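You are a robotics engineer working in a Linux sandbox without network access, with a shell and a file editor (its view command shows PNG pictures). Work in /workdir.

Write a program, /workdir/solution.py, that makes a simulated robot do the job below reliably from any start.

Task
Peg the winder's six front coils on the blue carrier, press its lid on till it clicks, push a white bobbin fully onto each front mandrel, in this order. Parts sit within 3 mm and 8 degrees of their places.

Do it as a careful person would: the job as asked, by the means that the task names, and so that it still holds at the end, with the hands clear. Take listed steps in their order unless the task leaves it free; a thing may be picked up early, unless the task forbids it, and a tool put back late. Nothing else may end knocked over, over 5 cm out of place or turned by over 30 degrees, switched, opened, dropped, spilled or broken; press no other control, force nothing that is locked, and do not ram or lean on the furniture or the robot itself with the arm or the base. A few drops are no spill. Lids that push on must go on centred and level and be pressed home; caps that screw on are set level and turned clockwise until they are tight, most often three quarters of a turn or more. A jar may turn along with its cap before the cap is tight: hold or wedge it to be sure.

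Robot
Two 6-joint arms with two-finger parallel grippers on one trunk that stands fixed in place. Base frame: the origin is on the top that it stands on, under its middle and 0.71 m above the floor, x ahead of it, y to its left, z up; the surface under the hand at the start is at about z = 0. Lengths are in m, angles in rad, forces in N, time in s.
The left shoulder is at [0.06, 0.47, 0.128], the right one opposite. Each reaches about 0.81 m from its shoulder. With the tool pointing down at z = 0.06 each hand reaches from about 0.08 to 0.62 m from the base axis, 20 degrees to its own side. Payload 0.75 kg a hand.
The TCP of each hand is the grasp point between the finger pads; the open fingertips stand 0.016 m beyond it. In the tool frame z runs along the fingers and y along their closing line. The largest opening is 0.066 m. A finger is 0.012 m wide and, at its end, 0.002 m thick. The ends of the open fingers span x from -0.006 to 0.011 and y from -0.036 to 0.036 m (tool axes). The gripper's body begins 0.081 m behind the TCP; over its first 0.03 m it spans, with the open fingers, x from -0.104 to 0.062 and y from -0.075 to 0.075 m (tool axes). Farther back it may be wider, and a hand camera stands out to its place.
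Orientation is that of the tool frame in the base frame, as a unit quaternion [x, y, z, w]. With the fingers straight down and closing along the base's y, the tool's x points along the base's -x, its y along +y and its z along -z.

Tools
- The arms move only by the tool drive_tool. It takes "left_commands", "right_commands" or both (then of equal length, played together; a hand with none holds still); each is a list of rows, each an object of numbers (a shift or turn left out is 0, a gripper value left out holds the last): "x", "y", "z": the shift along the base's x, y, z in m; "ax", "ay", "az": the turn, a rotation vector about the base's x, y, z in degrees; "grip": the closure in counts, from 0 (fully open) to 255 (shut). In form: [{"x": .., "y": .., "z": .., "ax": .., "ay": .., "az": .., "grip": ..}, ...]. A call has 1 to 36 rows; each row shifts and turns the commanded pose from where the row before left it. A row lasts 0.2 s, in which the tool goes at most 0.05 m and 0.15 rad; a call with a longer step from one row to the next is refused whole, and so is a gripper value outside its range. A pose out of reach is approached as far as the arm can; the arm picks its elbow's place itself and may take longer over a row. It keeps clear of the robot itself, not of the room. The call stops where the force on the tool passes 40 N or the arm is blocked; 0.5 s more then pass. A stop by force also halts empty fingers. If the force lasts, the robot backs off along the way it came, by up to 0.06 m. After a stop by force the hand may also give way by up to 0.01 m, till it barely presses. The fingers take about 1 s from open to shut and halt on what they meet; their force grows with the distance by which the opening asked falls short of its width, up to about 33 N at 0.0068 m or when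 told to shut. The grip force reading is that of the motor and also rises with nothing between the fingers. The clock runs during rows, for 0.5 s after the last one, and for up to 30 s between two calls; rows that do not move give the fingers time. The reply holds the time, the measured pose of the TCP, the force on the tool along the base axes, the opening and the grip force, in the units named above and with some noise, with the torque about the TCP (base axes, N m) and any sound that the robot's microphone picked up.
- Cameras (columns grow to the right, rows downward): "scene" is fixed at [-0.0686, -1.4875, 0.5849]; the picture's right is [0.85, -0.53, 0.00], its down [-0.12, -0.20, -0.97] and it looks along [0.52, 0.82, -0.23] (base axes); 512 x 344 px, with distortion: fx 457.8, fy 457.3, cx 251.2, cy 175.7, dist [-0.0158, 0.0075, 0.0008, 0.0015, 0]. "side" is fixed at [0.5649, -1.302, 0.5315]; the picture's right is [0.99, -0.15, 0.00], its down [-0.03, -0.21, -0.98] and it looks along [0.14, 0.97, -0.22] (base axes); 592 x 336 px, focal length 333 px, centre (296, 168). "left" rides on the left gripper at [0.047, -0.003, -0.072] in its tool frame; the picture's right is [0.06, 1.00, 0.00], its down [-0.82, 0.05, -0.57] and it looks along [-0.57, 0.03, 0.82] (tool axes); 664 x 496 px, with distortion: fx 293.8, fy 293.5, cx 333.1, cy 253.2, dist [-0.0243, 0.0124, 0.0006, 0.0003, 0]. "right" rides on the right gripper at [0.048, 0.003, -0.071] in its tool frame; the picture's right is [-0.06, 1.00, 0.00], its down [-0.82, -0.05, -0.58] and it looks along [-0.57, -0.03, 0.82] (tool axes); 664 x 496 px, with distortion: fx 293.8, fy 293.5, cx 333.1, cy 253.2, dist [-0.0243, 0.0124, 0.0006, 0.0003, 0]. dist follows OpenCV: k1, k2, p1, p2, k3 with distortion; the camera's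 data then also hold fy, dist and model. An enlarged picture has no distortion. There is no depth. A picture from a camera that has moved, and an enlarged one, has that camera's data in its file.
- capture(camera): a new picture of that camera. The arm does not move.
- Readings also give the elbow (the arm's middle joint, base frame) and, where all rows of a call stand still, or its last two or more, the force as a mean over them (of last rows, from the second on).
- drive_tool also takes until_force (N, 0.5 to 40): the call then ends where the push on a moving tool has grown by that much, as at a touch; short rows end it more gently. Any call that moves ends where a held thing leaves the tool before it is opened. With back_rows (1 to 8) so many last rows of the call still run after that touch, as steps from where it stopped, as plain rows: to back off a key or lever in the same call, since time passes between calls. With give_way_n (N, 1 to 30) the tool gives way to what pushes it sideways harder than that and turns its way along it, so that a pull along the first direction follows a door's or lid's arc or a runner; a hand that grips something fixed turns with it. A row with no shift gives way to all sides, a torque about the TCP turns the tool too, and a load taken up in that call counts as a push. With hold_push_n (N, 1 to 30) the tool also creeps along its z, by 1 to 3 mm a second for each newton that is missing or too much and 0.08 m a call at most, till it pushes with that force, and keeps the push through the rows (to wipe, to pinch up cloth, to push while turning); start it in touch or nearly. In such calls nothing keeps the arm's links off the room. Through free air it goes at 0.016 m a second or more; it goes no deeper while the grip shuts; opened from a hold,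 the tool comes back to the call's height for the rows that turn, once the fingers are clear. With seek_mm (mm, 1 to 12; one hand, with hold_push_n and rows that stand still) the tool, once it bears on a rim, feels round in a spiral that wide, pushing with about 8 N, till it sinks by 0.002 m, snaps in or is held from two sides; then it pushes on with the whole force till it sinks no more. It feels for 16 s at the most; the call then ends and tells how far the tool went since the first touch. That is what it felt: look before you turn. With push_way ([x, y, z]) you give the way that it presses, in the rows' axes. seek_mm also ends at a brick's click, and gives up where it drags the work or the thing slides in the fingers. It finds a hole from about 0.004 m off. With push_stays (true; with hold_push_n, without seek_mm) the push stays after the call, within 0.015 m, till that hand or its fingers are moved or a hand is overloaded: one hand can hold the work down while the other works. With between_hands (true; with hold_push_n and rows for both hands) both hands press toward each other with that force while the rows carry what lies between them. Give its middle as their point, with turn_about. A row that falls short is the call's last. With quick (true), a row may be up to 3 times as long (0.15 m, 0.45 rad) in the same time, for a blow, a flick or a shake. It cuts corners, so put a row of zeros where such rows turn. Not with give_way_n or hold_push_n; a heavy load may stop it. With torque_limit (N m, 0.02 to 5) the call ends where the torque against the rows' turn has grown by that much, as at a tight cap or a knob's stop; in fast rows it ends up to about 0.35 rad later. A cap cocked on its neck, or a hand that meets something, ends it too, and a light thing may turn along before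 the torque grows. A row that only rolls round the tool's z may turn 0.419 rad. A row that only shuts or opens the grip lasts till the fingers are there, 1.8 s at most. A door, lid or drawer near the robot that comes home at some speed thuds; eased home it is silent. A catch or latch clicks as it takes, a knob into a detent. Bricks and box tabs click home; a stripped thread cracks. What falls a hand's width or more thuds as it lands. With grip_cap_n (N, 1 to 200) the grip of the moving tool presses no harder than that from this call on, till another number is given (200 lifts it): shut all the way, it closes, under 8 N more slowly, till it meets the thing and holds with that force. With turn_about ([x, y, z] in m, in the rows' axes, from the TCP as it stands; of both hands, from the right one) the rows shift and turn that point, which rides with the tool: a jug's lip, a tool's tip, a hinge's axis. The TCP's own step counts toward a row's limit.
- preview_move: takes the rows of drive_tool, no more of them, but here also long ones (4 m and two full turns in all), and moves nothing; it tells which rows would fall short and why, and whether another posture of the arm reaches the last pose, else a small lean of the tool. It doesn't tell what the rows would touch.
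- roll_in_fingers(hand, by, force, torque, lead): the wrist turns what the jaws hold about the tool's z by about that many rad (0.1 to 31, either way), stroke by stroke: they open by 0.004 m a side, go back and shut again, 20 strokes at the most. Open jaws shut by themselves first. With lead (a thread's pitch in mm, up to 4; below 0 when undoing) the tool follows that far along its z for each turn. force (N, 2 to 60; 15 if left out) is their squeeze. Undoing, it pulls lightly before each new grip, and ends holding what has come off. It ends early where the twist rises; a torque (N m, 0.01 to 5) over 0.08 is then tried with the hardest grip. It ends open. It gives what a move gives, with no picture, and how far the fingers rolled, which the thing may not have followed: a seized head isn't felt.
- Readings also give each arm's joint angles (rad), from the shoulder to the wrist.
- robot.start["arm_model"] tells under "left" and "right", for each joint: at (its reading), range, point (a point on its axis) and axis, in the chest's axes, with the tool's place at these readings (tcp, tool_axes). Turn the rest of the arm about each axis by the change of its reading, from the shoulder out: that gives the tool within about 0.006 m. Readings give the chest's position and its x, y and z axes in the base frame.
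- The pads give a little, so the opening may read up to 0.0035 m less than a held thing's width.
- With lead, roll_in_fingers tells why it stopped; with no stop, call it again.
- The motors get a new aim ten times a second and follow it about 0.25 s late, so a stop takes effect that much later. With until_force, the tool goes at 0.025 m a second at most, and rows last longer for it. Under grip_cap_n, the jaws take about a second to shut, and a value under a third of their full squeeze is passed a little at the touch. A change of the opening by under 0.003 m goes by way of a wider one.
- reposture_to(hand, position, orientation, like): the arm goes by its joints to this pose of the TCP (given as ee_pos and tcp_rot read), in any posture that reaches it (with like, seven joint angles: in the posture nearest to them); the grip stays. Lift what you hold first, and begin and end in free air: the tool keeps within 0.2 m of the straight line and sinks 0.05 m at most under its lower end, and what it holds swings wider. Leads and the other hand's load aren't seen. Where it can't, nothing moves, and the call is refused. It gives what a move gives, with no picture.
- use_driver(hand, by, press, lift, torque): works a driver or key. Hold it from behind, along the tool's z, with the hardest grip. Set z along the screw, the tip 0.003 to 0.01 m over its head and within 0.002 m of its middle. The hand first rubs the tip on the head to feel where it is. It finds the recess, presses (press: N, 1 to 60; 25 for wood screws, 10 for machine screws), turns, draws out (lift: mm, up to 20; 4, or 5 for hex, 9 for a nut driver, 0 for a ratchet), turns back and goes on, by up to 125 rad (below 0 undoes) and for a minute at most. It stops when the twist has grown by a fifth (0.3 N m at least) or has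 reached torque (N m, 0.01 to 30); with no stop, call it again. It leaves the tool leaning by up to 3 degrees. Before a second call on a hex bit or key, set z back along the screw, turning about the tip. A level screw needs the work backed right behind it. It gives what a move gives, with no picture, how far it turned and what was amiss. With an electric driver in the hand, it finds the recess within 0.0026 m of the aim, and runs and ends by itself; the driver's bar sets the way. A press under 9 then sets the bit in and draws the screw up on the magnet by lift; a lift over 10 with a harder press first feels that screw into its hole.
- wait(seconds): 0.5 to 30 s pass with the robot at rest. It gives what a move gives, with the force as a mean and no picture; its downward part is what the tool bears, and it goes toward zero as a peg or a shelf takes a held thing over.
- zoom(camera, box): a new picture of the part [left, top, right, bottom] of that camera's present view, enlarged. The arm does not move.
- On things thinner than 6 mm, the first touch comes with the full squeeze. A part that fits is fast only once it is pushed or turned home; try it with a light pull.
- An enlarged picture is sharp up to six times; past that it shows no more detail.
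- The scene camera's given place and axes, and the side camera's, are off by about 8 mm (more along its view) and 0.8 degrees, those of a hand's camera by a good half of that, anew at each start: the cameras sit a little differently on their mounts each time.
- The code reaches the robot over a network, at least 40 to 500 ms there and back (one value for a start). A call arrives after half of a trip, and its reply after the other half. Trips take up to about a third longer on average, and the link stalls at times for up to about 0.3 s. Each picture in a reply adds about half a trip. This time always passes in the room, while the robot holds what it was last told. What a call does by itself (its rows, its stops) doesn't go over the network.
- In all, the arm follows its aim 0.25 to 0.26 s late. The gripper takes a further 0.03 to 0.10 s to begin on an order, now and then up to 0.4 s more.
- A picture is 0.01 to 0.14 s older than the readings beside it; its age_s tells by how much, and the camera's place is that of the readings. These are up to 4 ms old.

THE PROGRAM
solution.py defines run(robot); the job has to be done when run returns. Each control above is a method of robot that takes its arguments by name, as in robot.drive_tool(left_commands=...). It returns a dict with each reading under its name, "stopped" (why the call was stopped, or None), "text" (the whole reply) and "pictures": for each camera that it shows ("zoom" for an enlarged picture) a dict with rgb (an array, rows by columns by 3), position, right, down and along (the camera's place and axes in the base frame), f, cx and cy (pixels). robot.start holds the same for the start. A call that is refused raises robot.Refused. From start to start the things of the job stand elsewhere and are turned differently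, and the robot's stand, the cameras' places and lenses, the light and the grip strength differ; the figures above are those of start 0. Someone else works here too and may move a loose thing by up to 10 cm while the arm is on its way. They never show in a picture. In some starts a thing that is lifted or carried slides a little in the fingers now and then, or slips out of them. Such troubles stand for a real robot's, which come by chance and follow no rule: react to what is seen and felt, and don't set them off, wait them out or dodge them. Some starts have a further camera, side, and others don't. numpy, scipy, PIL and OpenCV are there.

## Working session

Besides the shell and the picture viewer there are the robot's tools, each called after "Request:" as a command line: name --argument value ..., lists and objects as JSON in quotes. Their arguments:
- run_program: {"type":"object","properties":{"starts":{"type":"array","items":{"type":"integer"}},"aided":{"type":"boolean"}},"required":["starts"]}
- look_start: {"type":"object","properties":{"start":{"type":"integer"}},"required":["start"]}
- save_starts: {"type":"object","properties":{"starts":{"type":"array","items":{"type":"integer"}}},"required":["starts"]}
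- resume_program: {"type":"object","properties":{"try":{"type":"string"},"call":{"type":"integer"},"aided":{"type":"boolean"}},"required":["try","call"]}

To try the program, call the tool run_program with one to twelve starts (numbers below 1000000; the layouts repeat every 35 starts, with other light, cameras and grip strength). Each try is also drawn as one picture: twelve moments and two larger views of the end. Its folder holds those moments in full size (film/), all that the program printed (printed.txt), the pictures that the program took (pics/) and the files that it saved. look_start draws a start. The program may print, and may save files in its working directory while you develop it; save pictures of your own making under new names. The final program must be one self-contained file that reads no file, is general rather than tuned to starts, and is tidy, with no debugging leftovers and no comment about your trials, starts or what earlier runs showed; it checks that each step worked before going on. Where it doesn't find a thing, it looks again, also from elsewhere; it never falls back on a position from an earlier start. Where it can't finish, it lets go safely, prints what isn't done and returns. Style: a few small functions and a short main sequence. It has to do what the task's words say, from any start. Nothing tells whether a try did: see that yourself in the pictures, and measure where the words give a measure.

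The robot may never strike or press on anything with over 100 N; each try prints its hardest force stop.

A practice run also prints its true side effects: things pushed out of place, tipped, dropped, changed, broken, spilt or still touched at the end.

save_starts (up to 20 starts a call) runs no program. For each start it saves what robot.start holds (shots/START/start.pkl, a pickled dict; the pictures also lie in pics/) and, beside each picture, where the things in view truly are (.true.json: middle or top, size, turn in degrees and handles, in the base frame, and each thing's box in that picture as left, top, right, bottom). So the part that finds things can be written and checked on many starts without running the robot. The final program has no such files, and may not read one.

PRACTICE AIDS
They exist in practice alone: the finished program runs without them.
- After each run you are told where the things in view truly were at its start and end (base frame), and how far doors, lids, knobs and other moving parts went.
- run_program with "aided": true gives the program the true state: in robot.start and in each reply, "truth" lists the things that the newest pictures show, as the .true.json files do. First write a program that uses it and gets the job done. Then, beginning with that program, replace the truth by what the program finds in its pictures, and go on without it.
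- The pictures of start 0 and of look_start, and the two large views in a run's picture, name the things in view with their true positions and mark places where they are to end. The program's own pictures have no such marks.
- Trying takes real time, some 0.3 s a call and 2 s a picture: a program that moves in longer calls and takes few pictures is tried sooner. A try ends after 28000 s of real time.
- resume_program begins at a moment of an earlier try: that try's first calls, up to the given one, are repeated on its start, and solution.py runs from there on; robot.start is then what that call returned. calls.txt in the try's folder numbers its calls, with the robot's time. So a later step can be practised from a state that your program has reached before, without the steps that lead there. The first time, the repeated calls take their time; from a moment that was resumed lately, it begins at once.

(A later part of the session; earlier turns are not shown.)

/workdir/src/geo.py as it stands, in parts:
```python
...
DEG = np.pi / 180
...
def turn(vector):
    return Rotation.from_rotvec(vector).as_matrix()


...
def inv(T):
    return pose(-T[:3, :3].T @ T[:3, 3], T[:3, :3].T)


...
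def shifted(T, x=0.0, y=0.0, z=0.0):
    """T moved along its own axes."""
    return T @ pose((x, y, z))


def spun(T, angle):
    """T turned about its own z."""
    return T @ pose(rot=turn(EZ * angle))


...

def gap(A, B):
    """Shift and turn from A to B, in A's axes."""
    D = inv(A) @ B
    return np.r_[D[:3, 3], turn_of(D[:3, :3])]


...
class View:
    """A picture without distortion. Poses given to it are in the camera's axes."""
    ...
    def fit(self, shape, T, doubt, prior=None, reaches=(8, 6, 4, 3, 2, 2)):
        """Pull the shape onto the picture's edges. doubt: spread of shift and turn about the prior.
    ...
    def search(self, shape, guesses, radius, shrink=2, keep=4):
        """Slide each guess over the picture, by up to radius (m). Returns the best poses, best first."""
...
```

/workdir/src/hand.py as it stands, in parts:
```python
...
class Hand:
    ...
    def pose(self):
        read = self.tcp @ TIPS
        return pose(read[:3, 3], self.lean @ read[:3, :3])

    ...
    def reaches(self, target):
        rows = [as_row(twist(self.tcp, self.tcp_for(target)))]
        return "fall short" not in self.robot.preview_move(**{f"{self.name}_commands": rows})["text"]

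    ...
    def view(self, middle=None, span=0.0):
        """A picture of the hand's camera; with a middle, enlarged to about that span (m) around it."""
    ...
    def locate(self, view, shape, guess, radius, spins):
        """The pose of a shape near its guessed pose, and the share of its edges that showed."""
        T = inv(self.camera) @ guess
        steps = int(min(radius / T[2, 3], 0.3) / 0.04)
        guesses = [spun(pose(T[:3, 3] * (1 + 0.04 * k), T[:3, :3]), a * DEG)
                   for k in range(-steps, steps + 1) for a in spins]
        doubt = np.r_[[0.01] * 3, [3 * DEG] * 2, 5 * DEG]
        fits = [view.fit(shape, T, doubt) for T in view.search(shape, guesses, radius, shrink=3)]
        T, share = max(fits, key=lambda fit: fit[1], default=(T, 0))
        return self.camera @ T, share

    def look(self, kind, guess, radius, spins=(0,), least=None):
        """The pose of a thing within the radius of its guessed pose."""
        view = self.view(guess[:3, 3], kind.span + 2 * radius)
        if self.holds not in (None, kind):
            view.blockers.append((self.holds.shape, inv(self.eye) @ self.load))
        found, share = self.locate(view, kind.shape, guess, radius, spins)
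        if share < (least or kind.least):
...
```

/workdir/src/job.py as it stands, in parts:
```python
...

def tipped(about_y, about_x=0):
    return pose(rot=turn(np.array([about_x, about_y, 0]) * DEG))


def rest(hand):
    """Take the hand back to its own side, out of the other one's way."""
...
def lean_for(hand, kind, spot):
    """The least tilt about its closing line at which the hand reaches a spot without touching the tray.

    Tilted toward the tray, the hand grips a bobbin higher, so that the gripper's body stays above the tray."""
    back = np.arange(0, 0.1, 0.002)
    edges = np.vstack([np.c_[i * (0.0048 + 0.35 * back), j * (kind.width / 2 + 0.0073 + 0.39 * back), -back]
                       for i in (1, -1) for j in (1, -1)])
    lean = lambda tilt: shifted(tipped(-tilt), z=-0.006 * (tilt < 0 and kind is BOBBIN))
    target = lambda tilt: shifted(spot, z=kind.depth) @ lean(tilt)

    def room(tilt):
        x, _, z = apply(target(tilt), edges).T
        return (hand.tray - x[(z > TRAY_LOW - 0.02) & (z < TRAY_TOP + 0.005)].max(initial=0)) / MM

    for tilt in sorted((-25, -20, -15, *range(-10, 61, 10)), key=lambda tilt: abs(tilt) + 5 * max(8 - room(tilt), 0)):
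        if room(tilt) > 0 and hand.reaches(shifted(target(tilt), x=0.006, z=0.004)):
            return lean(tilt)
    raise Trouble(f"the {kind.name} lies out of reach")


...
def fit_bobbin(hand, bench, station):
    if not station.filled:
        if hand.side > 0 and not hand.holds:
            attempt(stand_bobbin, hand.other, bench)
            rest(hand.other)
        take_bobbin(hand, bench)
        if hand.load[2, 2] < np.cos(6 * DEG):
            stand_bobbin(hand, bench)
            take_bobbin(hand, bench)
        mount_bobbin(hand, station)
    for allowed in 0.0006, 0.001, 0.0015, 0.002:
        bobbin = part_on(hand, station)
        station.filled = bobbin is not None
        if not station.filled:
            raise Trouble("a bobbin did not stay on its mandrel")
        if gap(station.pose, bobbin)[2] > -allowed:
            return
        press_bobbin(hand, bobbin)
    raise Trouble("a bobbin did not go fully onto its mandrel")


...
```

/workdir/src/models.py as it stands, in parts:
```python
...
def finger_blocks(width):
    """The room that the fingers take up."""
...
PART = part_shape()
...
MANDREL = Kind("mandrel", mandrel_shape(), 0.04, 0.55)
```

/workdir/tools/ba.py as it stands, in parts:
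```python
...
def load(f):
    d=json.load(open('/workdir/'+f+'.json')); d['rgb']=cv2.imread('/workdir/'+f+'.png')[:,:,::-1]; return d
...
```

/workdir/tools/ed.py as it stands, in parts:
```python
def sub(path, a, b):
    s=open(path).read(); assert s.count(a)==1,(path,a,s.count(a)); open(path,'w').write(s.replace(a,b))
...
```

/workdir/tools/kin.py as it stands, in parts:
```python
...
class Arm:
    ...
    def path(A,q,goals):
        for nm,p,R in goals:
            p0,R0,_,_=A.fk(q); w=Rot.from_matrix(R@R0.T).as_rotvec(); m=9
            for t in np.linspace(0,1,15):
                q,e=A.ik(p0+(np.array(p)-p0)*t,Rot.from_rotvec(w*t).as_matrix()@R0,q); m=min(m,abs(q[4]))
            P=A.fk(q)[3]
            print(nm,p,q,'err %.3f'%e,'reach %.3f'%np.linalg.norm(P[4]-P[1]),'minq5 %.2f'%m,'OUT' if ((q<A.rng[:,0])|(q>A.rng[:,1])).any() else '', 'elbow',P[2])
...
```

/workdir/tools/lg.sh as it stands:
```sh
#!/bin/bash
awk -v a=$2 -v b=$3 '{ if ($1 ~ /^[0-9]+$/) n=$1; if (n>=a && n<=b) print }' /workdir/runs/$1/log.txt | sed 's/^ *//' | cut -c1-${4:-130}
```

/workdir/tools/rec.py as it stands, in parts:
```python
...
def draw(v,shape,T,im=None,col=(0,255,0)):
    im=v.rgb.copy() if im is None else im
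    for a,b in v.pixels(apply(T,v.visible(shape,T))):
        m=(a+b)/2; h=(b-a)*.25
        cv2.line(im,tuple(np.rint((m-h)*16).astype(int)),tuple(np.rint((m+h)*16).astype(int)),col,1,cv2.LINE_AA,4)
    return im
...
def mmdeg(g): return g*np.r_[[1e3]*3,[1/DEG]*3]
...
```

```bash
cd /workdir && cat > /tmp/t1.py <<'E'
import sys; sys.path[:0]=['/workdir/src','/workdir/tools']
from rec import *
from hand import *
L=pickle.load(open('/workdir/runs/037_start64/log.pkl','rb'))['log']
ims=[]
for e in L:
    if e.get('view') in (5,6,56,57,58,139):
        v=View(e['pic']); v.blockers=[(finger_blocks(e['width']),inv(e['eye']))]
        shape=MANDREL.shape if e['kind_']=='mandrel' else PART
        T0=inv(e['camera'])@e['found']; G=inv(e['camera'])@e['guess']
        doubt=np.r_[[0.01]*3,[3*DEG]*2,5*DEG]
        print('view',e['view'],e['share'],'range',T0[2,3],'f',v.f)
        best=(T0,e['share'])
        for k in np.arange(-4,5):
            g=[spun(pose(G[:3,3]*(1+.04*k),G[:3,:3]),a*DEG) for a in (-4,0,4)]
            T=v.search(shape,g,0.02,shrink=3,keep=1)[0]
            F,s=v.fit(shape,T,doubt); F2,s2=v.fit(shape,F,doubt,prior=T)
            print('  ',k,'%.2f'%s,mmdeg(gap(T0,F)),'%.2f'%s2,mmdeg(gap(T0,F2)))
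            if s2>best[1]: best=(F2,s2)
        ims.append(draw(v,shape,best[0],draw(v,shape,T0,col=(255,0,0))))
cv2.imwrite('/tmp/m.jpg',np.vstack([np.hstack(ims[:3]),np.hstack(ims[3:])])[:,:,::-1])
E
python /tmp/t1.py
```

```text
view 5 0.7659574468085106 range 0.15008228746509827 f 895.7
   -4 0.40 [ 11.6  -0.1 -32.6  -1.2   3.8   3.5] 0.40 [ 11.6  -0.1 -32.6  -1.2   3.8   3.5]
   -3 0.39 [ 12.2  -0.4 -28.7   2.2   2.5  -5.3] 0.37 [ 12.2  -0.4 -30.6   2.2   2.2  -6.1]
   -2 0.44 [  4.   -0.6 -24.7   1.8  -0.9   0.3] 0.47 [  3.7  -0.4 -22.7   0.2  -1.4  -0.1]
   -1 0.52 [  2.2   1.  -12.3   0.9   3.1   1.5] 0.62 [ 1.3  0.4 -6.2  2.1  4.7  1.4]
   0 0.49 [ 2.2  0.7 -8.6  1.7  1.8  4.3] 0.56 [ 1.7  0.4 -5.9  2.5  2.8  2.6]
   1 0.92 [ 0.6  0.4 -4.4  3.1  6.8  0.9] 0.93 [ 0.6  0.4 -4.4  3.1  6.8  0.9]
   2 0.74 [ 0.6  0.3 -3.7  0.7  3.8  0.2] 0.73 [ 0.6  0.3 -3.8  1.5  4.3  0.4]
   3 0.77 [-0.  0. -0.  0. -0.  0.] 0.71 [ 0.4  0.3 -2.7  0.7 -1.3  0.2]
   4 0.73 [-0.1 -0.1  0.5 -0.4  0.1  0.1] 0.72 [ 0.4  0.2 -2.6  0.4 -1.1 -0.1]
view 6 0.7582417582417582 range 0.1383833695336924 f 907.6
   -4 0.48 [  2.6  -0.8 -21.4   1.1  -0.3  -1.5] 0.48 [  2.6  -0.8 -21.4   1.   -0.3  -1.5]
   -3 0.49 [  2.4  -0.4 -15.7   0.3  -0.    1.8] 0.60 [  2.4  -0.2 -11.6   1.1   0.    1.5]
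   -2 0.58 [ 1.7 -0.1 -7.6  2.6  1.5  4.6] 0.58 [ 1.7 -0.1 -7.5  2.5  1.5  4.6]
   -1 0.75 [ 0.1  0.  -0.8  0.6 -0.2  0.2] 0.76 [ 0.   0.  -0.1  0.7  0.1  0.1]
   0 0.76 [ 0.  0. -0.  0.  0.  0.] 0.74 [ 0.  -0.  -0.1 -0.  -0.1  0. ]
   1 0.76 [-0.  0.  0.  0.  0.  0.] 0.75 [ 0.  -0.  -0.1 -0.  -0.   0. ]
   2 0.74 [-0.4  0.   3.   0.1 -0.   0.1] 0.76 [-0. -0.  0. -0.  0. -0.]
   3 0.56 [ 2.5 -1.6 20.4 -0.1 -0.5  0.6] 0.51 [ 2.4 -1.5 19.1  0.1 -0.6 -0.1]
   4 0.39 [ 2.3 -2.7 29.7  1.4 -0.2 -1.2] 0.41 [ 2.4 -2.5 27.8 -0.7 -0.5 -0.6]
view 56 0.7040816326530612 range 0.14108323905916054 f 827.3
   -4 0.38 [ 13.2 -12.  -31.    1.6   0.2   5.6] 0.37 [ 13.2 -12.  -30.7   1.7   0.1   5.3]
   -3 0.41 [  9.1   4.7 -30.5   0.8  -2.3   0.3] 0.41 [  9.    4.6 -29.9  -1.9  -4.4  -0.5]
   -2 0.53 [ 19.2   0.6 -13.6   3.8  -1.    2. ] 0.50 [ 19.2   0.6 -13.4   3.2  -1.4   1.9]
   -1 0.50 [  5.4   0.6 -19.7   2.3  -1.4   6.2] 0.51 [  5.4   0.5 -20.9   0.9  -1.    6.8]
   0 0.63 [  4.5   0.9 -11.8   3.8  -1.4   3.4] 0.56 [  4.5   0.9 -11.7   3.7  -1.3   3.3]
   1 0.66 [ 1.6  0.9 -5.9 -0.5  0.2  1.9] 0.68 [ 1.6  0.9 -5.8  2.1  2.3  1.2]
   2 0.51 [ 0.7  0.6 -2.5  0.9 -1.1  0.3] 0.68 [ 0.   0.   0.   0.2 -0.3  0.1]
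   3 0.64 [ 0.   0.9 -0.1  3.1 -1.   0.7] 0.64 [ 0.   0.9 -0.1  3.1 -1.   0.7]
   4 0.67 [-0.2  0.   1.  -0.2 -2.  -0.1] 0.68 [-0.1 -0.1  0.5 -1.2 -1.6 -0.3]
view 57 0.74 range 0.11585448033020213 f 750.8
   -4 0.39 [ 10.1   0.1 -18.5  -1.3  -1.   -1.4] 0.40 [ 10.6   0.1 -18.9  -1.3  -2.6  -1.9]
   -3 0.44 [  5.9  -0.5 -12.   -1.2  -1.6  -2.5] 0.54 [  5.1  -0.5 -10.8  -1.5   0.5  -1.8]
   -2 0.55 [ 4.6 -2.2 -9.6  0.1 -0.9 -0.7] 0.58 [ 4.7 -2.2 -9.8  0.1 -1.2 -0.7]
   -1 0.69 [ 1.3 -0.1 -2.6  1.8  2.7  1.5] 0.88 [ 0.7  0.1 -1.5  4.7  4.5  1.5]
   0 0.68 [ 0.4 -0.  -1.1 -0.8  2.1 -0.4] 0.79 [ 0.7  0.  -1.6  2.2  4.2  0.5]
   1 0.74 [ 0. -0. -0.  0. -0.  0.] 0.87 [ 0.6  0.1 -1.4  4.6  4.4  1.4]
   2 0.56 [-1.3 -0.1  3.3 -0.5 -2.5 -1.1] 0.65 [-1.1 -0.4  2.8 -0.3 -0.5 -0.9]
   3 0.67 [-1.8 -0.5  4.7 -0.1 -3.6 -0.8] 0.66 [-1.8 -0.4  4.5  0.1 -3.7 -0.8]
   4 0.48 [-4.4 -0.1 10.4 -1.9 -6.4 -1.7] 0.58 [-2.7  0.   6.7 -2.5 -8.  -1.4]
view 58 0.5841584158415841 range 0.07961263799341883 f 849.7
   -4 0.21 [  6.3   2.2 -11.2  -1.   -1.2  -1.6] 0.34 [ 5.7  1.9 -9.9 -0.9 -0.5 -0.1]
   -3 0.35 [ 5.1 -0.6 -8.9 -0.5 -2.1  0.1] 0.33 [ 4.6 -0.4 -8.  -0.7 -1.7 -0.1]
   -2 0.42 [ 3.8  0.9 -4.7  0.3 -0.7  1.7] 0.49 [ 3.1  0.8 -3.4  2.6  0.2  2.6]
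   -1 0.62 [ 2.1  0.7 -2.8  3.2  1.   2.9] 0.67 [ 2.2  0.7 -3.1  3.2  1.   2.3]
   0 0.58 [ 1.1  0.3 -1.7  0.8  2.3  0.5] 0.77 [ 1.5  0.6 -2.3  2.8  3.   2. ]
   1 0.58 [ 0. -0. -0. -0.  0. -0.] 0.62 [ 0.1  0.  -0.2  0.1  0.4  0.2]
   2 0.45 [-2.1  0.4  3.1 -1.1 -4.  -0.5] 0.45 [-2.   0.4  3.1 -1.  -4.  -0.6]
   3 0.42 [-4.4 -1.   6.1  1.2 -3.   0.6] 0.47 [-3.3 -0.6  4.9  2.4 -5.7  1.7]
   4 0.39 [-6.5 -1.7  8.9  0.6 -2.1  0.2] 0.41 [-6.5 -1.7  8.8  0.6 -2.   0.2]
view 139 0.573170731707317 range 0.10098143348796207 f 796.0
   -4 0.51 [  1.3  -0.4 -30.   -0.7   1.6   0.6] 0.53 [  1.3  -0.5 -31.1  -1.7   1.2   0.4]
   -3 0.50 [  1.3  -0.6 -23.4  -4.8   2.8   0.4] 0.52 [  1.1  -0.4 -24.1  -4.3   3.3   0.1]
   -2 0.54 [  1.1  -0.3 -23.7  -4.1   3.3   0.5] 0.52 [  1.1  -0.4 -24.2  -4.3   3.3   0.3]
   -1 0.28 [  6.  -12.8 -14.6  -1.8   2.3  -5.2] 0.27 [  6.  -12.8 -14.8  -1.9   2.2  -5.4]
   0 0.40 [  6.5 -13.1  -4.5   1.4   2.   -0.1] 0.49 [  6.4 -12.9  -7.5   2.4   2.2  -0.2]
   1 0.22 [  6.9 -13.7  -1.3   0.5   1.1  -6.8] 0.36 [  6.9 -13.6   1.2   2.2  -0.6  -6.9]
   2 0.58 [ 2.4  0.1 -0.6  0.2  4.5  0.4] 0.58 [ 2.4  0.1 -0.6  0.2  4.5  0.4]
   3 0.58 [ 2.4 -0.   4.1 -2.3  5.6  0.5] 0.58 [ 2.4 -0.   4.1 -2.3  5.6  0.5]
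   4 0.52 [2.3 0.4 3.4 1.6 5.6 0.4] 0.56 [2.3 0.1 0.8 0.3 6.1 0.1]
```

View /tmp/m.jpg

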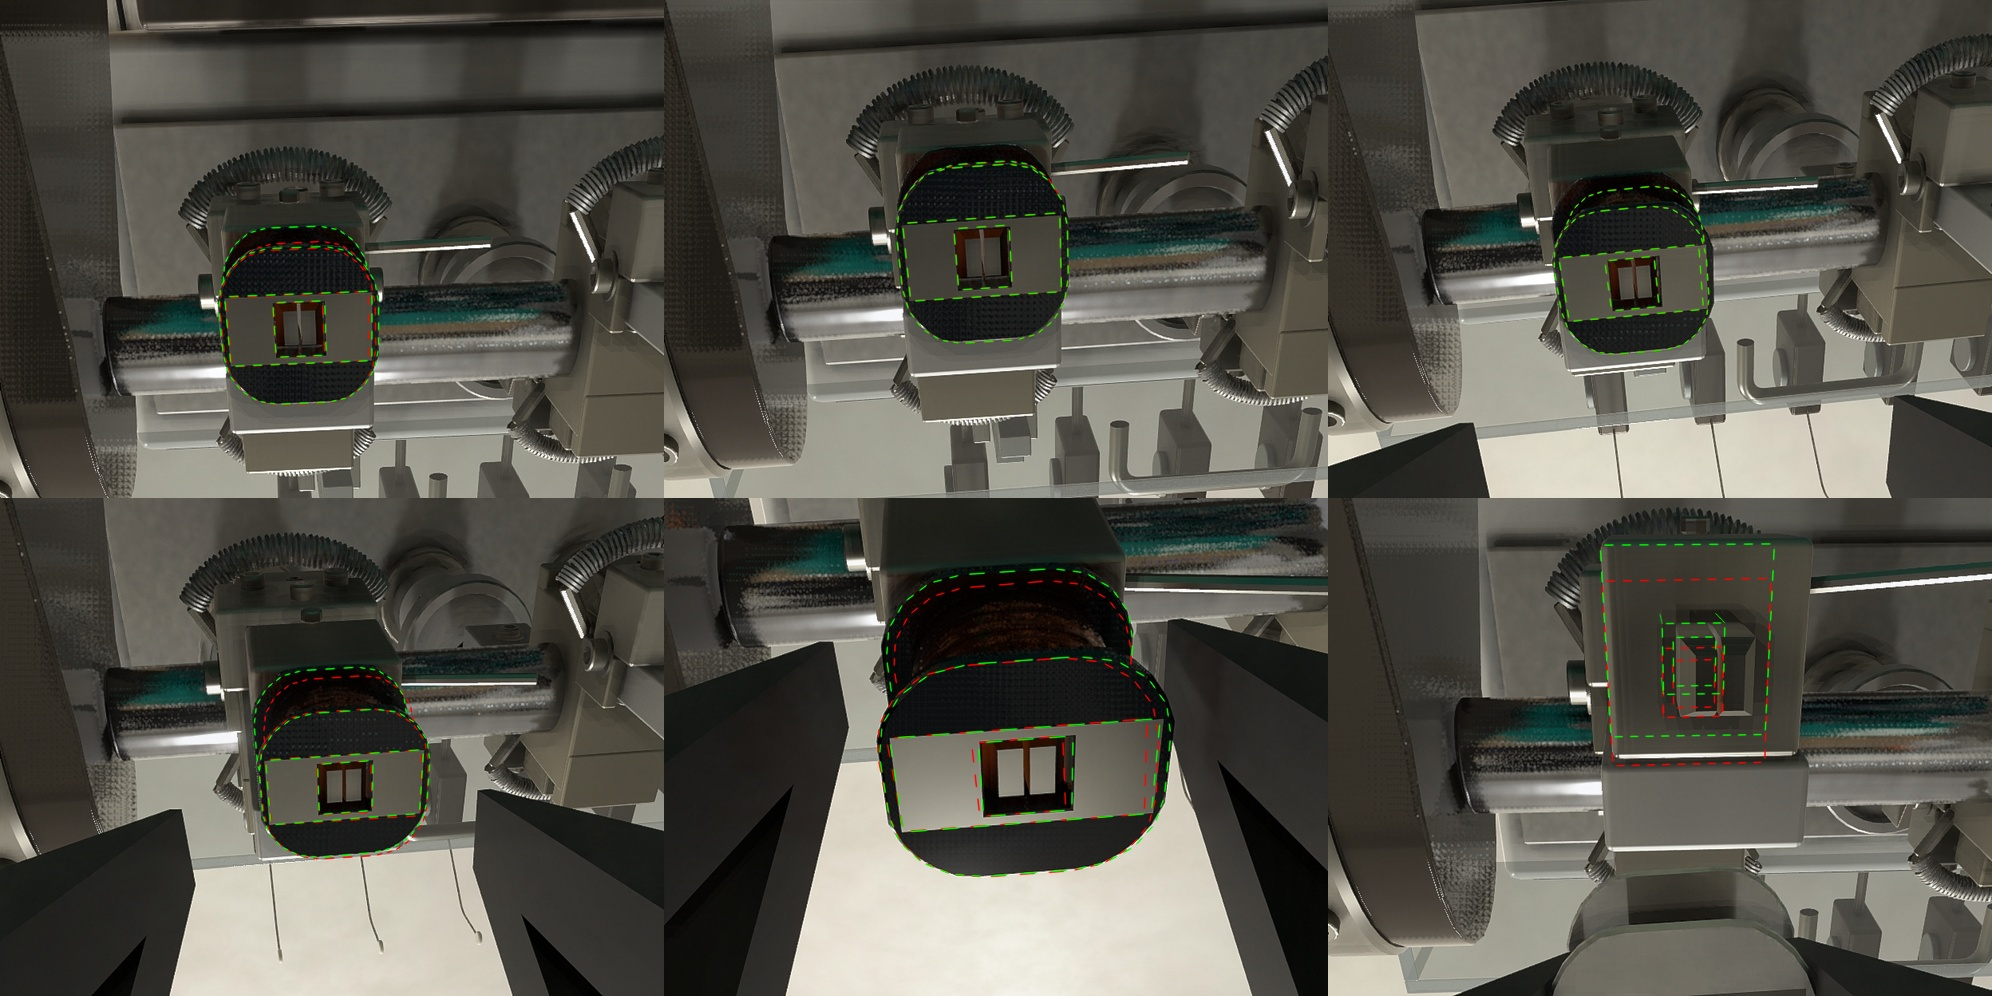

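```bash
cd /workdir && df -h . | tail -1; ls -d runs/03[3-7]_* | wc -l; cat > /tmp/t2.py <<'E'
import sys,glob,time; sys.path[:0]=['/workdir/src','/workdir/tools']
from rec import *
from job import *
from multiprocessing import Pool
doubt=np.r_[[0.01]*3,[3*DEG]*2,5*DEG]
def kick(v,shape,T,share):
    for _ in range(3):
        fits=[v.fit(shape,T@tipped(*t),doubt) for t in ((0,0),(6,0),(-6,0),(0,6),(0,-6))]
        b=max(fits,key=lambda f:f[1])
        if b[1]<share+0.06: break
        T,share=b
    return T,share
def job(f):
    L=pickle.load(open(f,'rb'))['log']; out=[]
    for e in L:
        if 'view' not in e or 'pic' not in e or e['kind_'] not in('coil','mandrel','lid'): continue
        if e['share']>0.9 or e['share']<0.3: out.append((f,e['view'],e['kind_'],e['tag'],e['share'],e['share'],np.zeros(6))); continue
        v=View(e['pic']); v.blockers=[(finger_blocks(e['width']),inv(e['eye']))]
        shape={'mandrel':MANDREL.shape,'coil':PART,'lid':LID.shape}[e['kind_']]
        if e['kind_']=='mandrel': v.blockers.append((PART,inv(e['eye'])@e['load']))
        T0=inv(e['camera'])@e['found']
        T,s=kick(v,shape,T0,e['share'])
        out.append((f,e['view'],e['kind_'],e['tag'],e['share'],s,mmdeg(gap(T0,T))))
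    return out
if __name__=='__main__':
    t=time.time()
    res=sum(Pool(2).map(job,sorted(glob.glob('/workdir/runs/03[4-7]_*/log.pkl'))),[])
    pickle.dump(res,open('/tmp/kick.pkl','wb')); print(time.time()-t)
    from collections import defaultdict
    by=defaultdict(list)
    for r in res: by[r[2],r[3]].append(r)
    for k,v in sorted(by.items()):
        ch=[r for r in v if r[5]>r[4]]
        print(k,len(v),'changed',len(ch),'big',sum(np.linalg.norm(r[6][:3])>1 for r in ch))
E
OMP_NUM_THREADS=1 python /tmp/t2.py
```

```text
/dev/vda        252G   22G   60G  27% /
37
143.6792528629303
('coil', 'find_stations') 146 changed 6 big 4
('coil', 'grab') 373 changed 6 big 3
('coil', 'part_on') 233 changed 5 big 2
('coil', 'peg_coil') 108 changed 17 big 2
('coil', 'pick_out') 1188 changed 48 big 37
('coil', 'regard_load') 345 changed 22 big 3
('lid', 'find_lid') 12 changed 4 big 4
('lid', 'grab') 72 changed 3 big 1
('lid', 'pick_out') 65 changed 4 big 3
('lid', 'regard_load') 87 changed 0 big 0
('mandrel', 'mount_bobbin') 93 changed 8 big 5
```

```bash
cd /workdir && cat > /tmp/t3.py <<'E'
import pickle,numpy as np
np.set_printoptions(precision=1,suppress=True,linewidth=190)
res=pickle.load(open('/tmp/kick.pkl','rb'))
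for r in sorted(res,key=lambda r:(r[2],r[3])):
    if r[5]>r[4] and (r[5]>0.53) and (np.linalg.norm(r[6][:3])>0.6 or r[3] in('grab','find_stations','mount_bobbin')): print(r[0].split('/')[3],r[1],r[2],r[3],'%.2f %.2f'%(r[4],r[5]),r[6])
E
python /tmp/t3.py
```

```text
037_start64 4 coil find_stations 0.90 0.97 [-0.  -0.5  2.4  1.4  5.7 -0. ]
037_start64 5 coil find_stations 0.77 0.93 [ 0.6  0.4 -4.3  3.1  6.8  0.8]
037_start64 6 coil find_stations 0.76 0.93 [-0.1  0.1 -0.5  4.9  8.5  0.9]
037_start64 29 coil grab 0.69 0.84 [ 0.1  0.  -0.7  3.3  7.1  1. ]
037_start64 30 coil grab 0.76 0.85 [-0.2  0.  -0.1  0.5  3.4 -0. ]
037_start64 39 coil grab 0.65 0.82 [ 0.1 -0.  -0.7  2.4  4.3  0.9]
037_start64 48 coil grab 0.81 0.88 [ 1.1  0.1 -1.8  1.5  1.9  1.1]
037_start64 57 coil grab 0.74 0.90 [ 0.7  0.1 -1.5  4.8  4.6  1.5]
037_start64 58 coil grab 0.58 0.81 [ 2.1  0.7 -3.3  4.   4.4  2.9]
037_start64 28 coil part_on 0.66 0.93 [ 0.1  0.  -1.6  3.8 12.4  1. ]
037_start64 56 coil part_on 0.70 0.94 [ 1.5  1.  -5.6  6.8  7.   2.2]
036_start213 41 coil peg_coil 0.80 0.87 [ 0.3 -0.1 -0.6 -0.6  0.4 -0.2]
036_start216 25 coil peg_coil 0.73 0.84 [ 0.5 -0.1 -1.  -0.2  1.4 -0.1]
036_start39 26 coil peg_coil 0.76 0.85 [ 0.5 -0.1 -1.  -0.2  1.3 -0.1]
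036_start48 48 coil peg_coil 0.71 0.80 [-0.4  0.   0.8 -0.2 -1.3 -0. ]
037_start46 39 coil peg_coil 0.73 0.83 [ 0.4 -0.1 -0.8 -0.2  1.2 -0. ]
037_start47 32 coil peg_coil 0.82 0.91 [ 0.3 -0.1 -0.6 -0.   0.1  0. ]
037_start47 39 coil peg_coil 0.77 0.87 [ 0.3 -0.1 -0.6 -0.   0.2  0.1]
036_start211 237 coil pick_out 0.37 0.56 [-2.  -7.2 -4.2 -9.3  5.5 -6.3]
036_start211 261 coil pick_out 0.78 0.90 [-0.1 -2.2 -1.1 -6.3  0.1 -1.1]
036_start211 357 coil pick_out 0.40 0.57 [-1.6 -3.  -0.2 -9.4  4.9 -2.8]
036_start212 175 coil pick_out 0.35 0.83 [  3.3  -2.6  -0.3  -2.  -18.7  -0.8]
036_start212 232 coil pick_out 0.49 0.56 [-2.6 -2.3 -4.4 -1.   1.9  3.2]
036_start212 234 coil pick_out 0.35 0.63 [-1.1  0.7  0.6 13.4  0.9  2.1]
036_start212 268 coil pick_out 0.48 0.55 [ 0.9  0.6  1.   0.2 -2.   0.4]
036_start212 284 coil pick_out 0.38 0.60 [ 1.1 -1.1 -0.4  1.8 -6.9 -0.4]
036_start212 288 coil pick_out 0.65 0.72 [-1.6  3.  -3.7  1.4 -6.8 -0.6]
036_start212 322 coil pick_out 0.33 0.55 [-2.5 -2.4 -4.3  7.1  1.9 -1.1]
036_start212 335 coil pick_out 0.44 0.59 [-3.  -2.9 -5.8 -1.  -1.5 -3.6]
036_start216 133 coil pick_out 0.57 0.80 [ -0.6  -2.2  -3.5  -0.4 -12.8  -0.4]
036_start216 142 coil pick_out 0.50 0.74 [ 0.3  0.1 -0.6  7.1  0.7  1.3]
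036_start216 161 coil pick_out 0.31 0.69 [  2.8  -4.3  -0.4  -1.9 -19.1   0.7]
036_start216 167 coil pick_out 0.44 0.70 [ 1.5  0.2 -2.2 14.   0.5 -1.1]
036_start216 171 coil pick_out 0.40 0.69 [  2.6  -3.6  -7.9  -0.4   9.7 -14.1]
036_start216 185 coil pick_out 0.47 0.57 [-1.8 -1.9 -3.8 -4.8  0.6  5.3]
036_start216 202 coil pick_out 0.57 0.65 [-0.1  2.4  1.7 -5.7 -0.7  0.7]
036_start216 225 coil pick_out 0.37 0.55 [ -1.2   2.6   2.1   0.  -16.7  -0.5]
036_start216 241 coil pick_out 0.40 0.68 [  9.9  10.  -23.1   4.3  16.    2.3]
036_start216 247 coil pick_out 0.38 0.71 [ -0.9  -0.9  -3.3   2.  -12.8  10.5]
037_start40 87 coil pick_out 0.75 0.82 [ 0.4  0.6  0.9  1.2 -1.1 -0.3]
037_start40 127 coil pick_out 0.89 1.00 [ 0.3 -0.3 -0.6 -0.5  0.1  0.5]
037_start43 82 coil pick_out 0.36 0.59 [-3.   0.8 -1.7 11.1  6.6 -4.3]
037_start43 297 coil pick_out 0.37 0.60 [ 2.6 -0.6  2.8  2.1  0.5  1.9]
037_start43 344 coil pick_out 0.55 0.70 [-1.  -0.2 -0.1 -0.1  5.9  0.1]
037_start43 455 coil pick_out 0.30 0.56 [  1.5  -4.1  -6.5   2.1 -13.9   4.1]
036_start214 109 coil regard_load 0.44 0.79 [ 0.1 -0.   2.1 -0.2 22.7 -0.1]
036_start216 38 coil regard_load 0.82 0.89 [-0.5 -0.2  0.8 -0.2 -1.3  0.1]
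036_start39 124 coil regard_load 0.56 0.81 [-0.2  0.1  0.7 -0.6 21.  -0.1]
037_start40 134 coil regard_load 0.81 0.89 [ 0.5  0.  -0.8 -0.7  0.9 -0.4]
037_start44 49 coil regard_load 0.80 0.87 [-0.4  0.   0.8  0.2 -1.1  0.1]
037_start45 16 coil regard_load 0.84 0.91 [-0.5  0.1  0.9 -0.6 -1.3 -0.4]
037_start64 25 coil regard_load 0.89 0.95 [-0.5  0.1  0.9 -1.6 -1.4 -0.8]
037_start64 127 coil regard_load 0.53 0.72 [-0.4  0.1  0.7  1.4 16.8 -2.3]
037_start64 134 coil regard_load 0.53 0.76 [-0.5  0.   0.6 -0.9 17.7 -2.2]
036_start213 67 lid find_lid 0.71 0.82 [-0.1 -1.8  7.4  9.8 -0.3  0.3]
036_start213 71 lid find_lid 0.65 0.83 [ 1.3 -1.2 -5.3 -3.4 -5.9 -0.7]
036_start213 73 lid find_lid 0.65 0.80 [ 1.4 -1.8 -6.7 -4.6 -3.  -0.5]
036_start216 73 lid find_lid 0.78 0.85 [  0.   -1.5  -1.8 -10.9   0.1  -0.1]
036_start215 69 lid grab 0.51 0.90 [ -1.2  -0.5   4.7   3.2 -12.3   0.5]
036_start215 71 lid grab 0.89 0.96 [-0.   0.1  0.1  1.8 -0.1  0.3]
036_start215 76 lid grab 0.78 0.93 [-0.   0.1  0.2  1.7 -4.4  0.2]
036_start212 64 lid pick_out 0.47 0.57 [-0.1  0.5  0.5  0.1 -6.7  0. ]
036_start215 85 lid pick_out 0.86 0.93 [  0.6  -0.4  -2.3   0.  -10.6   0.4]
037_start40 73 lid pick_out 0.90 0.99 [ 0.1 -0.1  1.  -0.   8.7  0.1]
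036_start211 118 mandrel mount_bobbin 0.66 0.75 [ 0.1 -0.1 -0.6 -0.3  0.1 -0. ]
036_start212 109 mandrel mount_bobbin 0.74 0.82 [ 0.1 -0.   0.3 -0.2 -4.  -0.2]
037_start45 145 mandrel mount_bobbin 0.60 0.66 [-1.3 -0.3  3.7 -1.4  8.8 -0. ]
037_start47 105 mandrel mount_bobbin 0.67 0.75 [ 0.4  0.1 -2.6 -0.7  6.9  0.5]
037_start47 118 mandrel mount_bobbin 0.71 0.79 [ 0.1  0.1 -0.9  0.1  5.8  0.7]
037_start47 127 mandrel mount_bobbin 0.63 0.78 [ 1.5 -0.1 -6.  -1.7 -4.9 -0.6]
037_start64 104 mandrel mount_bobbin 0.71 0.81 [ 0.4 -0.1 -2.  -0.8  0.5 -0.2]
037_start64 113 mandrel mount_bobbin 0.71 0.82 [ 0.2 -0.1  1.4  0.1 -7.  -0.1]
```

```bash
cd /workdir && grep -h "out of reach, approached" runs/03[3-7]_*/log.txt | awk '{print $2,$3}' | sort | uniq -c; grep -c "out of reach, approached" runs/03[3-7]_*/log.txt | grep -v ":0"; grep "out of reach, approached" runs/03[3-7]_*/log.txt | grep -E " (grab|approach) " | cut -c1-260 | head -30; tools/lg.sh 037_start42 490 506 250
```

```text
      4 grab l
      6 l t
      1 lift l
runs/036_start216/log.txt:5
runs/037_start41/log.txt:1
runs/037_start42/log.txt:3
runs/037_start43/log.txt:2
runs/037_start42/log.txt:497 grab l t 873.4 [197.2 -94.4 104.4] F [-1.4  1.   1.2] w 34.5 0.0  ['left hand out of reach, approached as far as the arm can: row 3 (row 3: the arm is stretched; short by 0.005 m and 0.0 rad)']
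runs/037_start42/log.txt:498 grab l t 874.5 [198.  -97.9  93.8] F [0.6 1.9 0.1] w 34.5 0.0  ['left hand out of reach, approached as far as the arm can: row 1 (row 1: the arm is stretched; short by 0.013 m and 0.0 rad)']
runs/037_start43/log.txt:363 grab l t 496.1 [  63.  -111.4   90.2] F [ 0.1  3.5 -1.1] w 35.3 0.0  ['left hand out of reach, approached as far as the arm can: row 6 (row 6: the arm is stretched; short by 0.029 m and 0.105 rad)']
runs/037_start43/log.txt:364 grab l t 497.1 [  63.8 -114.4   82. ] F [-0.3  1.5  0.4] w 35.3 0.1  ['left hand out of reach, approached as far as the arm can: row 1 (row 1: the arm is stretched; short by 0.01 m and 0.017 rad)']
490 hover l t 866.4 [146.8 -31.6 164.4] F [-0.8  5.1 -1.3] w 44.7 0.1  
sightings [(192, -111), (354, -228), (440, -118), (448, -152)]
look v118 coil sh 0.93 [-7.1  6.7  9.2 -0.1  0.  89.4] at [ 198.7 -119.1   15.8]
tray 0.350
493 hover l t 869.5 [187. -33. 165.] F [-2.3  6.4 -1.2] w 44.7 0.0  
sightings [(198, -111), (256, -210), (392, 184), (449, -14), (449, 30), (449, 90)]
look v119 coil sh 0.89 [-6.4  0.3  5.8  0.1 -0.1 89.4] at [ 198.3 -118.4   19.2]
tray 0.352
> pick_up l bobbin call 495
lean 0
> grab l bobbin call 496
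497 grab l t 873.4 [197.2 -94.4 104.4] F [-1.4  1.   1.2] w 34.5 0.0  ['left hand out of reach, approached as far as the arm can: row 3 (row 3: the arm is stretched; short by 0.005 m and 0.0 rad)']
498 grab l t 874.5 [198.  -97.9  93.8] F [0.6 1.9 0.1] w 34.5 0.0  ['left hand out of reach, approached as far as the arm can: row 1 (row 1: the arm is stretched; short by 0.013 m and 0.0 rad)']
!! TROUBLE at 498 in grab : the left hand did not get where it was sent | 
499  l t 875.9 [198.  -98.4  93.8] F [1.  1.1 0.3] w 43.8 0.0  
500  l t 877.2 [196.4 -98.1  92.8] F [ 1.4 -3.9 -1.1] w 43.8 0.0  ['left hand out of reach, approached as far as the arm can: row 2 (row 2: the arm is stretched; short by 0.02 m and 0.017 rad)']
> fit_bobbin l call 500
501 rest l t 882.0 [231.2 370.9 357.9] F [ 0.2 -1.1  2.4] w 43.8 0.1  
!! TROUBLE at 501 in rest : the left hand did not get where it was sent | 
502 fit_bobbin r t 883.3 [ 234.1 -368.1  317.3] F [-0.2 -0.2  0.4] w 43.7 0.1  
503 fit_bobbin r t 885.5 [ 216.9 -365.1  355.9] F [ 0.6 -1.1 -1.8] w 43.7 0.1  
> stand_bobbin r call 503
> take_bobbin r call 503
> take r bobbin call 503
> find r bobbin call 503
504 hover r t 888.8 [144.7 -80.  166.1] F [-0.4 -2.9 -1.1] w 43.7 0.0  
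sightings [(202, -122), (433, -475), (447, -370), (446, 188)]
look v120 coil sh 0.83 [ 0.7 -3.8  3.2 -1.5  0.4 -0.9] at [ 201.3 -125.8   21.8]
tray 0.366
```

```bash
cd /workdir && cp -r src old/src_ctx9a && cat tools/ed.py && python - <<'E'
import sys; sys.path.insert(0,'tools')
from ed import *
sub(H,'''        T, share = max(fits, key=lambda fit: fit[1], default=(T, 0))
        return self.camera @ T, share
''','''        T, share = max(fits, key=lambda fit: fit[1], default=(T, 0))
        while 0.5 < share < 0.9:
            fits = [view.fit(shape, T @ tipped(*tilts), doubt) for tilts in ((0, 0), (6, 0), (-6, 0), (0, 6), (0, -6))]
            better = max(fits, key=lambda fit: fit[1])
            if better[1] < share + 0.06:
                break
            T, share = better
        return self.camera @ T, share
''')
sub(J,'''def tipped(about_y, about_x=0):
    return pose(rot=turn(np.array([about_x, about_y, 0]) * DEG))


''','')
sub(G,'''def gap(A, B):''','''def tipped(about_y, about_x=0):
    return pose(rot=turn(np.array([about_x, about_y, 0]) * DEG))


def gap(A, B):''')
sub(J,'''        if room(tilt) > 0 and hand.reaches(shifted(target(tilt), x=0.006, z=0.004)):
''','''        if room(tilt) > 0 and all(hand.reaches(shifted(target(tilt), x=0.006, z=z)) for z in (0.004, -0.05)):
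''')
sub(J,'''    for allowed in 0.0006, 0.001, 0.0015, 0.002:''','''    for allowed in 0.0006, 0.001, 0.0015, 0.002, 0.004:''')
E
sed -n 1,62p src/geo.py; cat /tmp/solution_dev.py; cat solution.py; cat tools/shift.py
```

```text
def sub(path, a, b):
    s=open(path).read(); assert s.count(a)==1,(path,a,s.count(a)); open(path,'w').write(s.replace(a,b))
H='/workdir/src/hand.py'; J='/workdir/src/job.py'; M='/workdir/src/models.py'; G='/workdir/src/geo.py'
from collections import namedtuple
from contextlib import suppress
from itertools import product
from types import SimpleNamespace

import cv2
import numpy as np
from scipy.ndimage import gaussian_filter1d
from scipy.spatial import ConvexHull
from scipy.spatial.transform import Rotation

MM = 1e-3
DEG = np.pi / 180
EX, EY, EZ = np.eye(3)


# ---------------------------------------------------------------- poses (4 x 4 matrices)

def pose(at=(0, 0, 0), rot=np.eye(3)):
    T = np.eye(4)
    T[:3, :3], T[:3, 3] = rot, at
    return T


def turn(vector):
    return Rotation.from_rotvec(vector).as_matrix()


def turn_of(rot):
    return Rotation.from_matrix(rot).as_rotvec()


def inv(T):
    return pose(-T[:3, :3].T @ T[:3, 3], T[:3, :3].T)


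def apply(T, points):
    return np.asarray(points) @ T[:3, :3].T + T[:3, 3]


def unit(v):
    return v / (np.linalg.norm(v, axis=-1, keepdims=True) + 1e-12)


def shifted(T, x=0.0, y=0.0, z=0.0):
    """T moved along its own axes."""
    return T @ pose((x, y, z))


def spun(T, angle):
    """T turned about its own z."""
    return T @ pose(rot=turn(EZ * angle))


def tool(tilt, yaw=0.0):
    """The axes of a tool that is tilted forward from straight down, and then turned about the vertical (degrees)."""
    return turn(EZ * yaw * DEG) @ turn(EY * (180 - tilt) * DEG)


def tipped(about_y, about_x=0):
    return pose(rot=turn(np.array([about_x, about_y, 0]) * DEG))

import sys; sys.path.insert(0,'/workdir/tools')
from dbg import *
run=dev(J.run)
import sys,os; sys.path.insert(0,'/workdir/tools')
from shift import *
P={40:dict(lid=(.01,-.19),bobbins=[(.14,-.17),(.14,-.075),(.06,-.13)],carrier=(.11,.1)),
   41:dict(lid=(.03,-.14),bobbins=[(.235,-.075),(.08,-.1)],carrier=(.11,0)),
   42:dict(lid=(.03,-.27),bobbins=[(.1,-.16),(.14,-.075),(.2,-.12)],carrier=(.1,.16)),
   43:dict(lid=(.08,-.11),bobbins=[(.05,-.115)],carrier=(.2,-.05)),
   44:dict(lid=(.11,-.29),bobbins=[(.12,-.04)],carrier=(.13,-.03))}
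shift(**P.get(START,{}))
run=dev(J.run)
"""dev only: leave things elsewhere than the program believes, to practise finding moved things"""
from drop import *
def shift(lid=None,bobbins=(),carrier=None):
    _p=J.put_down; todo={'lid':[lid] if lid else [],'bobbin':list(bobbins),'coil':[]}
    def put_down(hand,spot):
        l=todo[hand.holds.name]
        if l: spot=np.array(l.pop(0)); say('## SHIFT',hand.holds.name,spot*1e3)
        return _p(hand,spot)
    J.put_down=put_down
    _d=J.draw_carrier; c=[carrier] if carrier else []
    def draw(hand,bench):
        if c:
            keep_=J.WORK_SPOT; J.WORK_SPOT=np.array(c[0]); say('## SHIFT carrier',J.WORK_SPOT*1e3)
            try: _d(hand,bench); c.pop()
            finally: J.WORK_SPOT=keep_
            bench.carrier=(.25,.08)
        _d(hand,bench)
    J.draw_carrier=draw
START=int(os.getcwd().split('start')[-1]) if 'start' in os.getcwd() else -1
```

```bash
cd /workdir && python - <<'E'
import sys; sys.path.insert(0,'tools')
from ed import *
sub(J,'''        if room(tilt) > 0 and all(hand.reaches(shifted(target(tilt), x=0.006, z=z)) for z in (0.004, -0.05)):
''','''        lowest, highest = shifted(target(tilt), x=0.006, z=0.004), shifted(target(tilt), z=-0.055)
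        if room(tilt) > 0 and hand.reaches(lowest) and hand.reaches(highest):
''')
E
python -c "
import sys; sys.path[:0]=['src']
import job"
```

```text
(no output)
```

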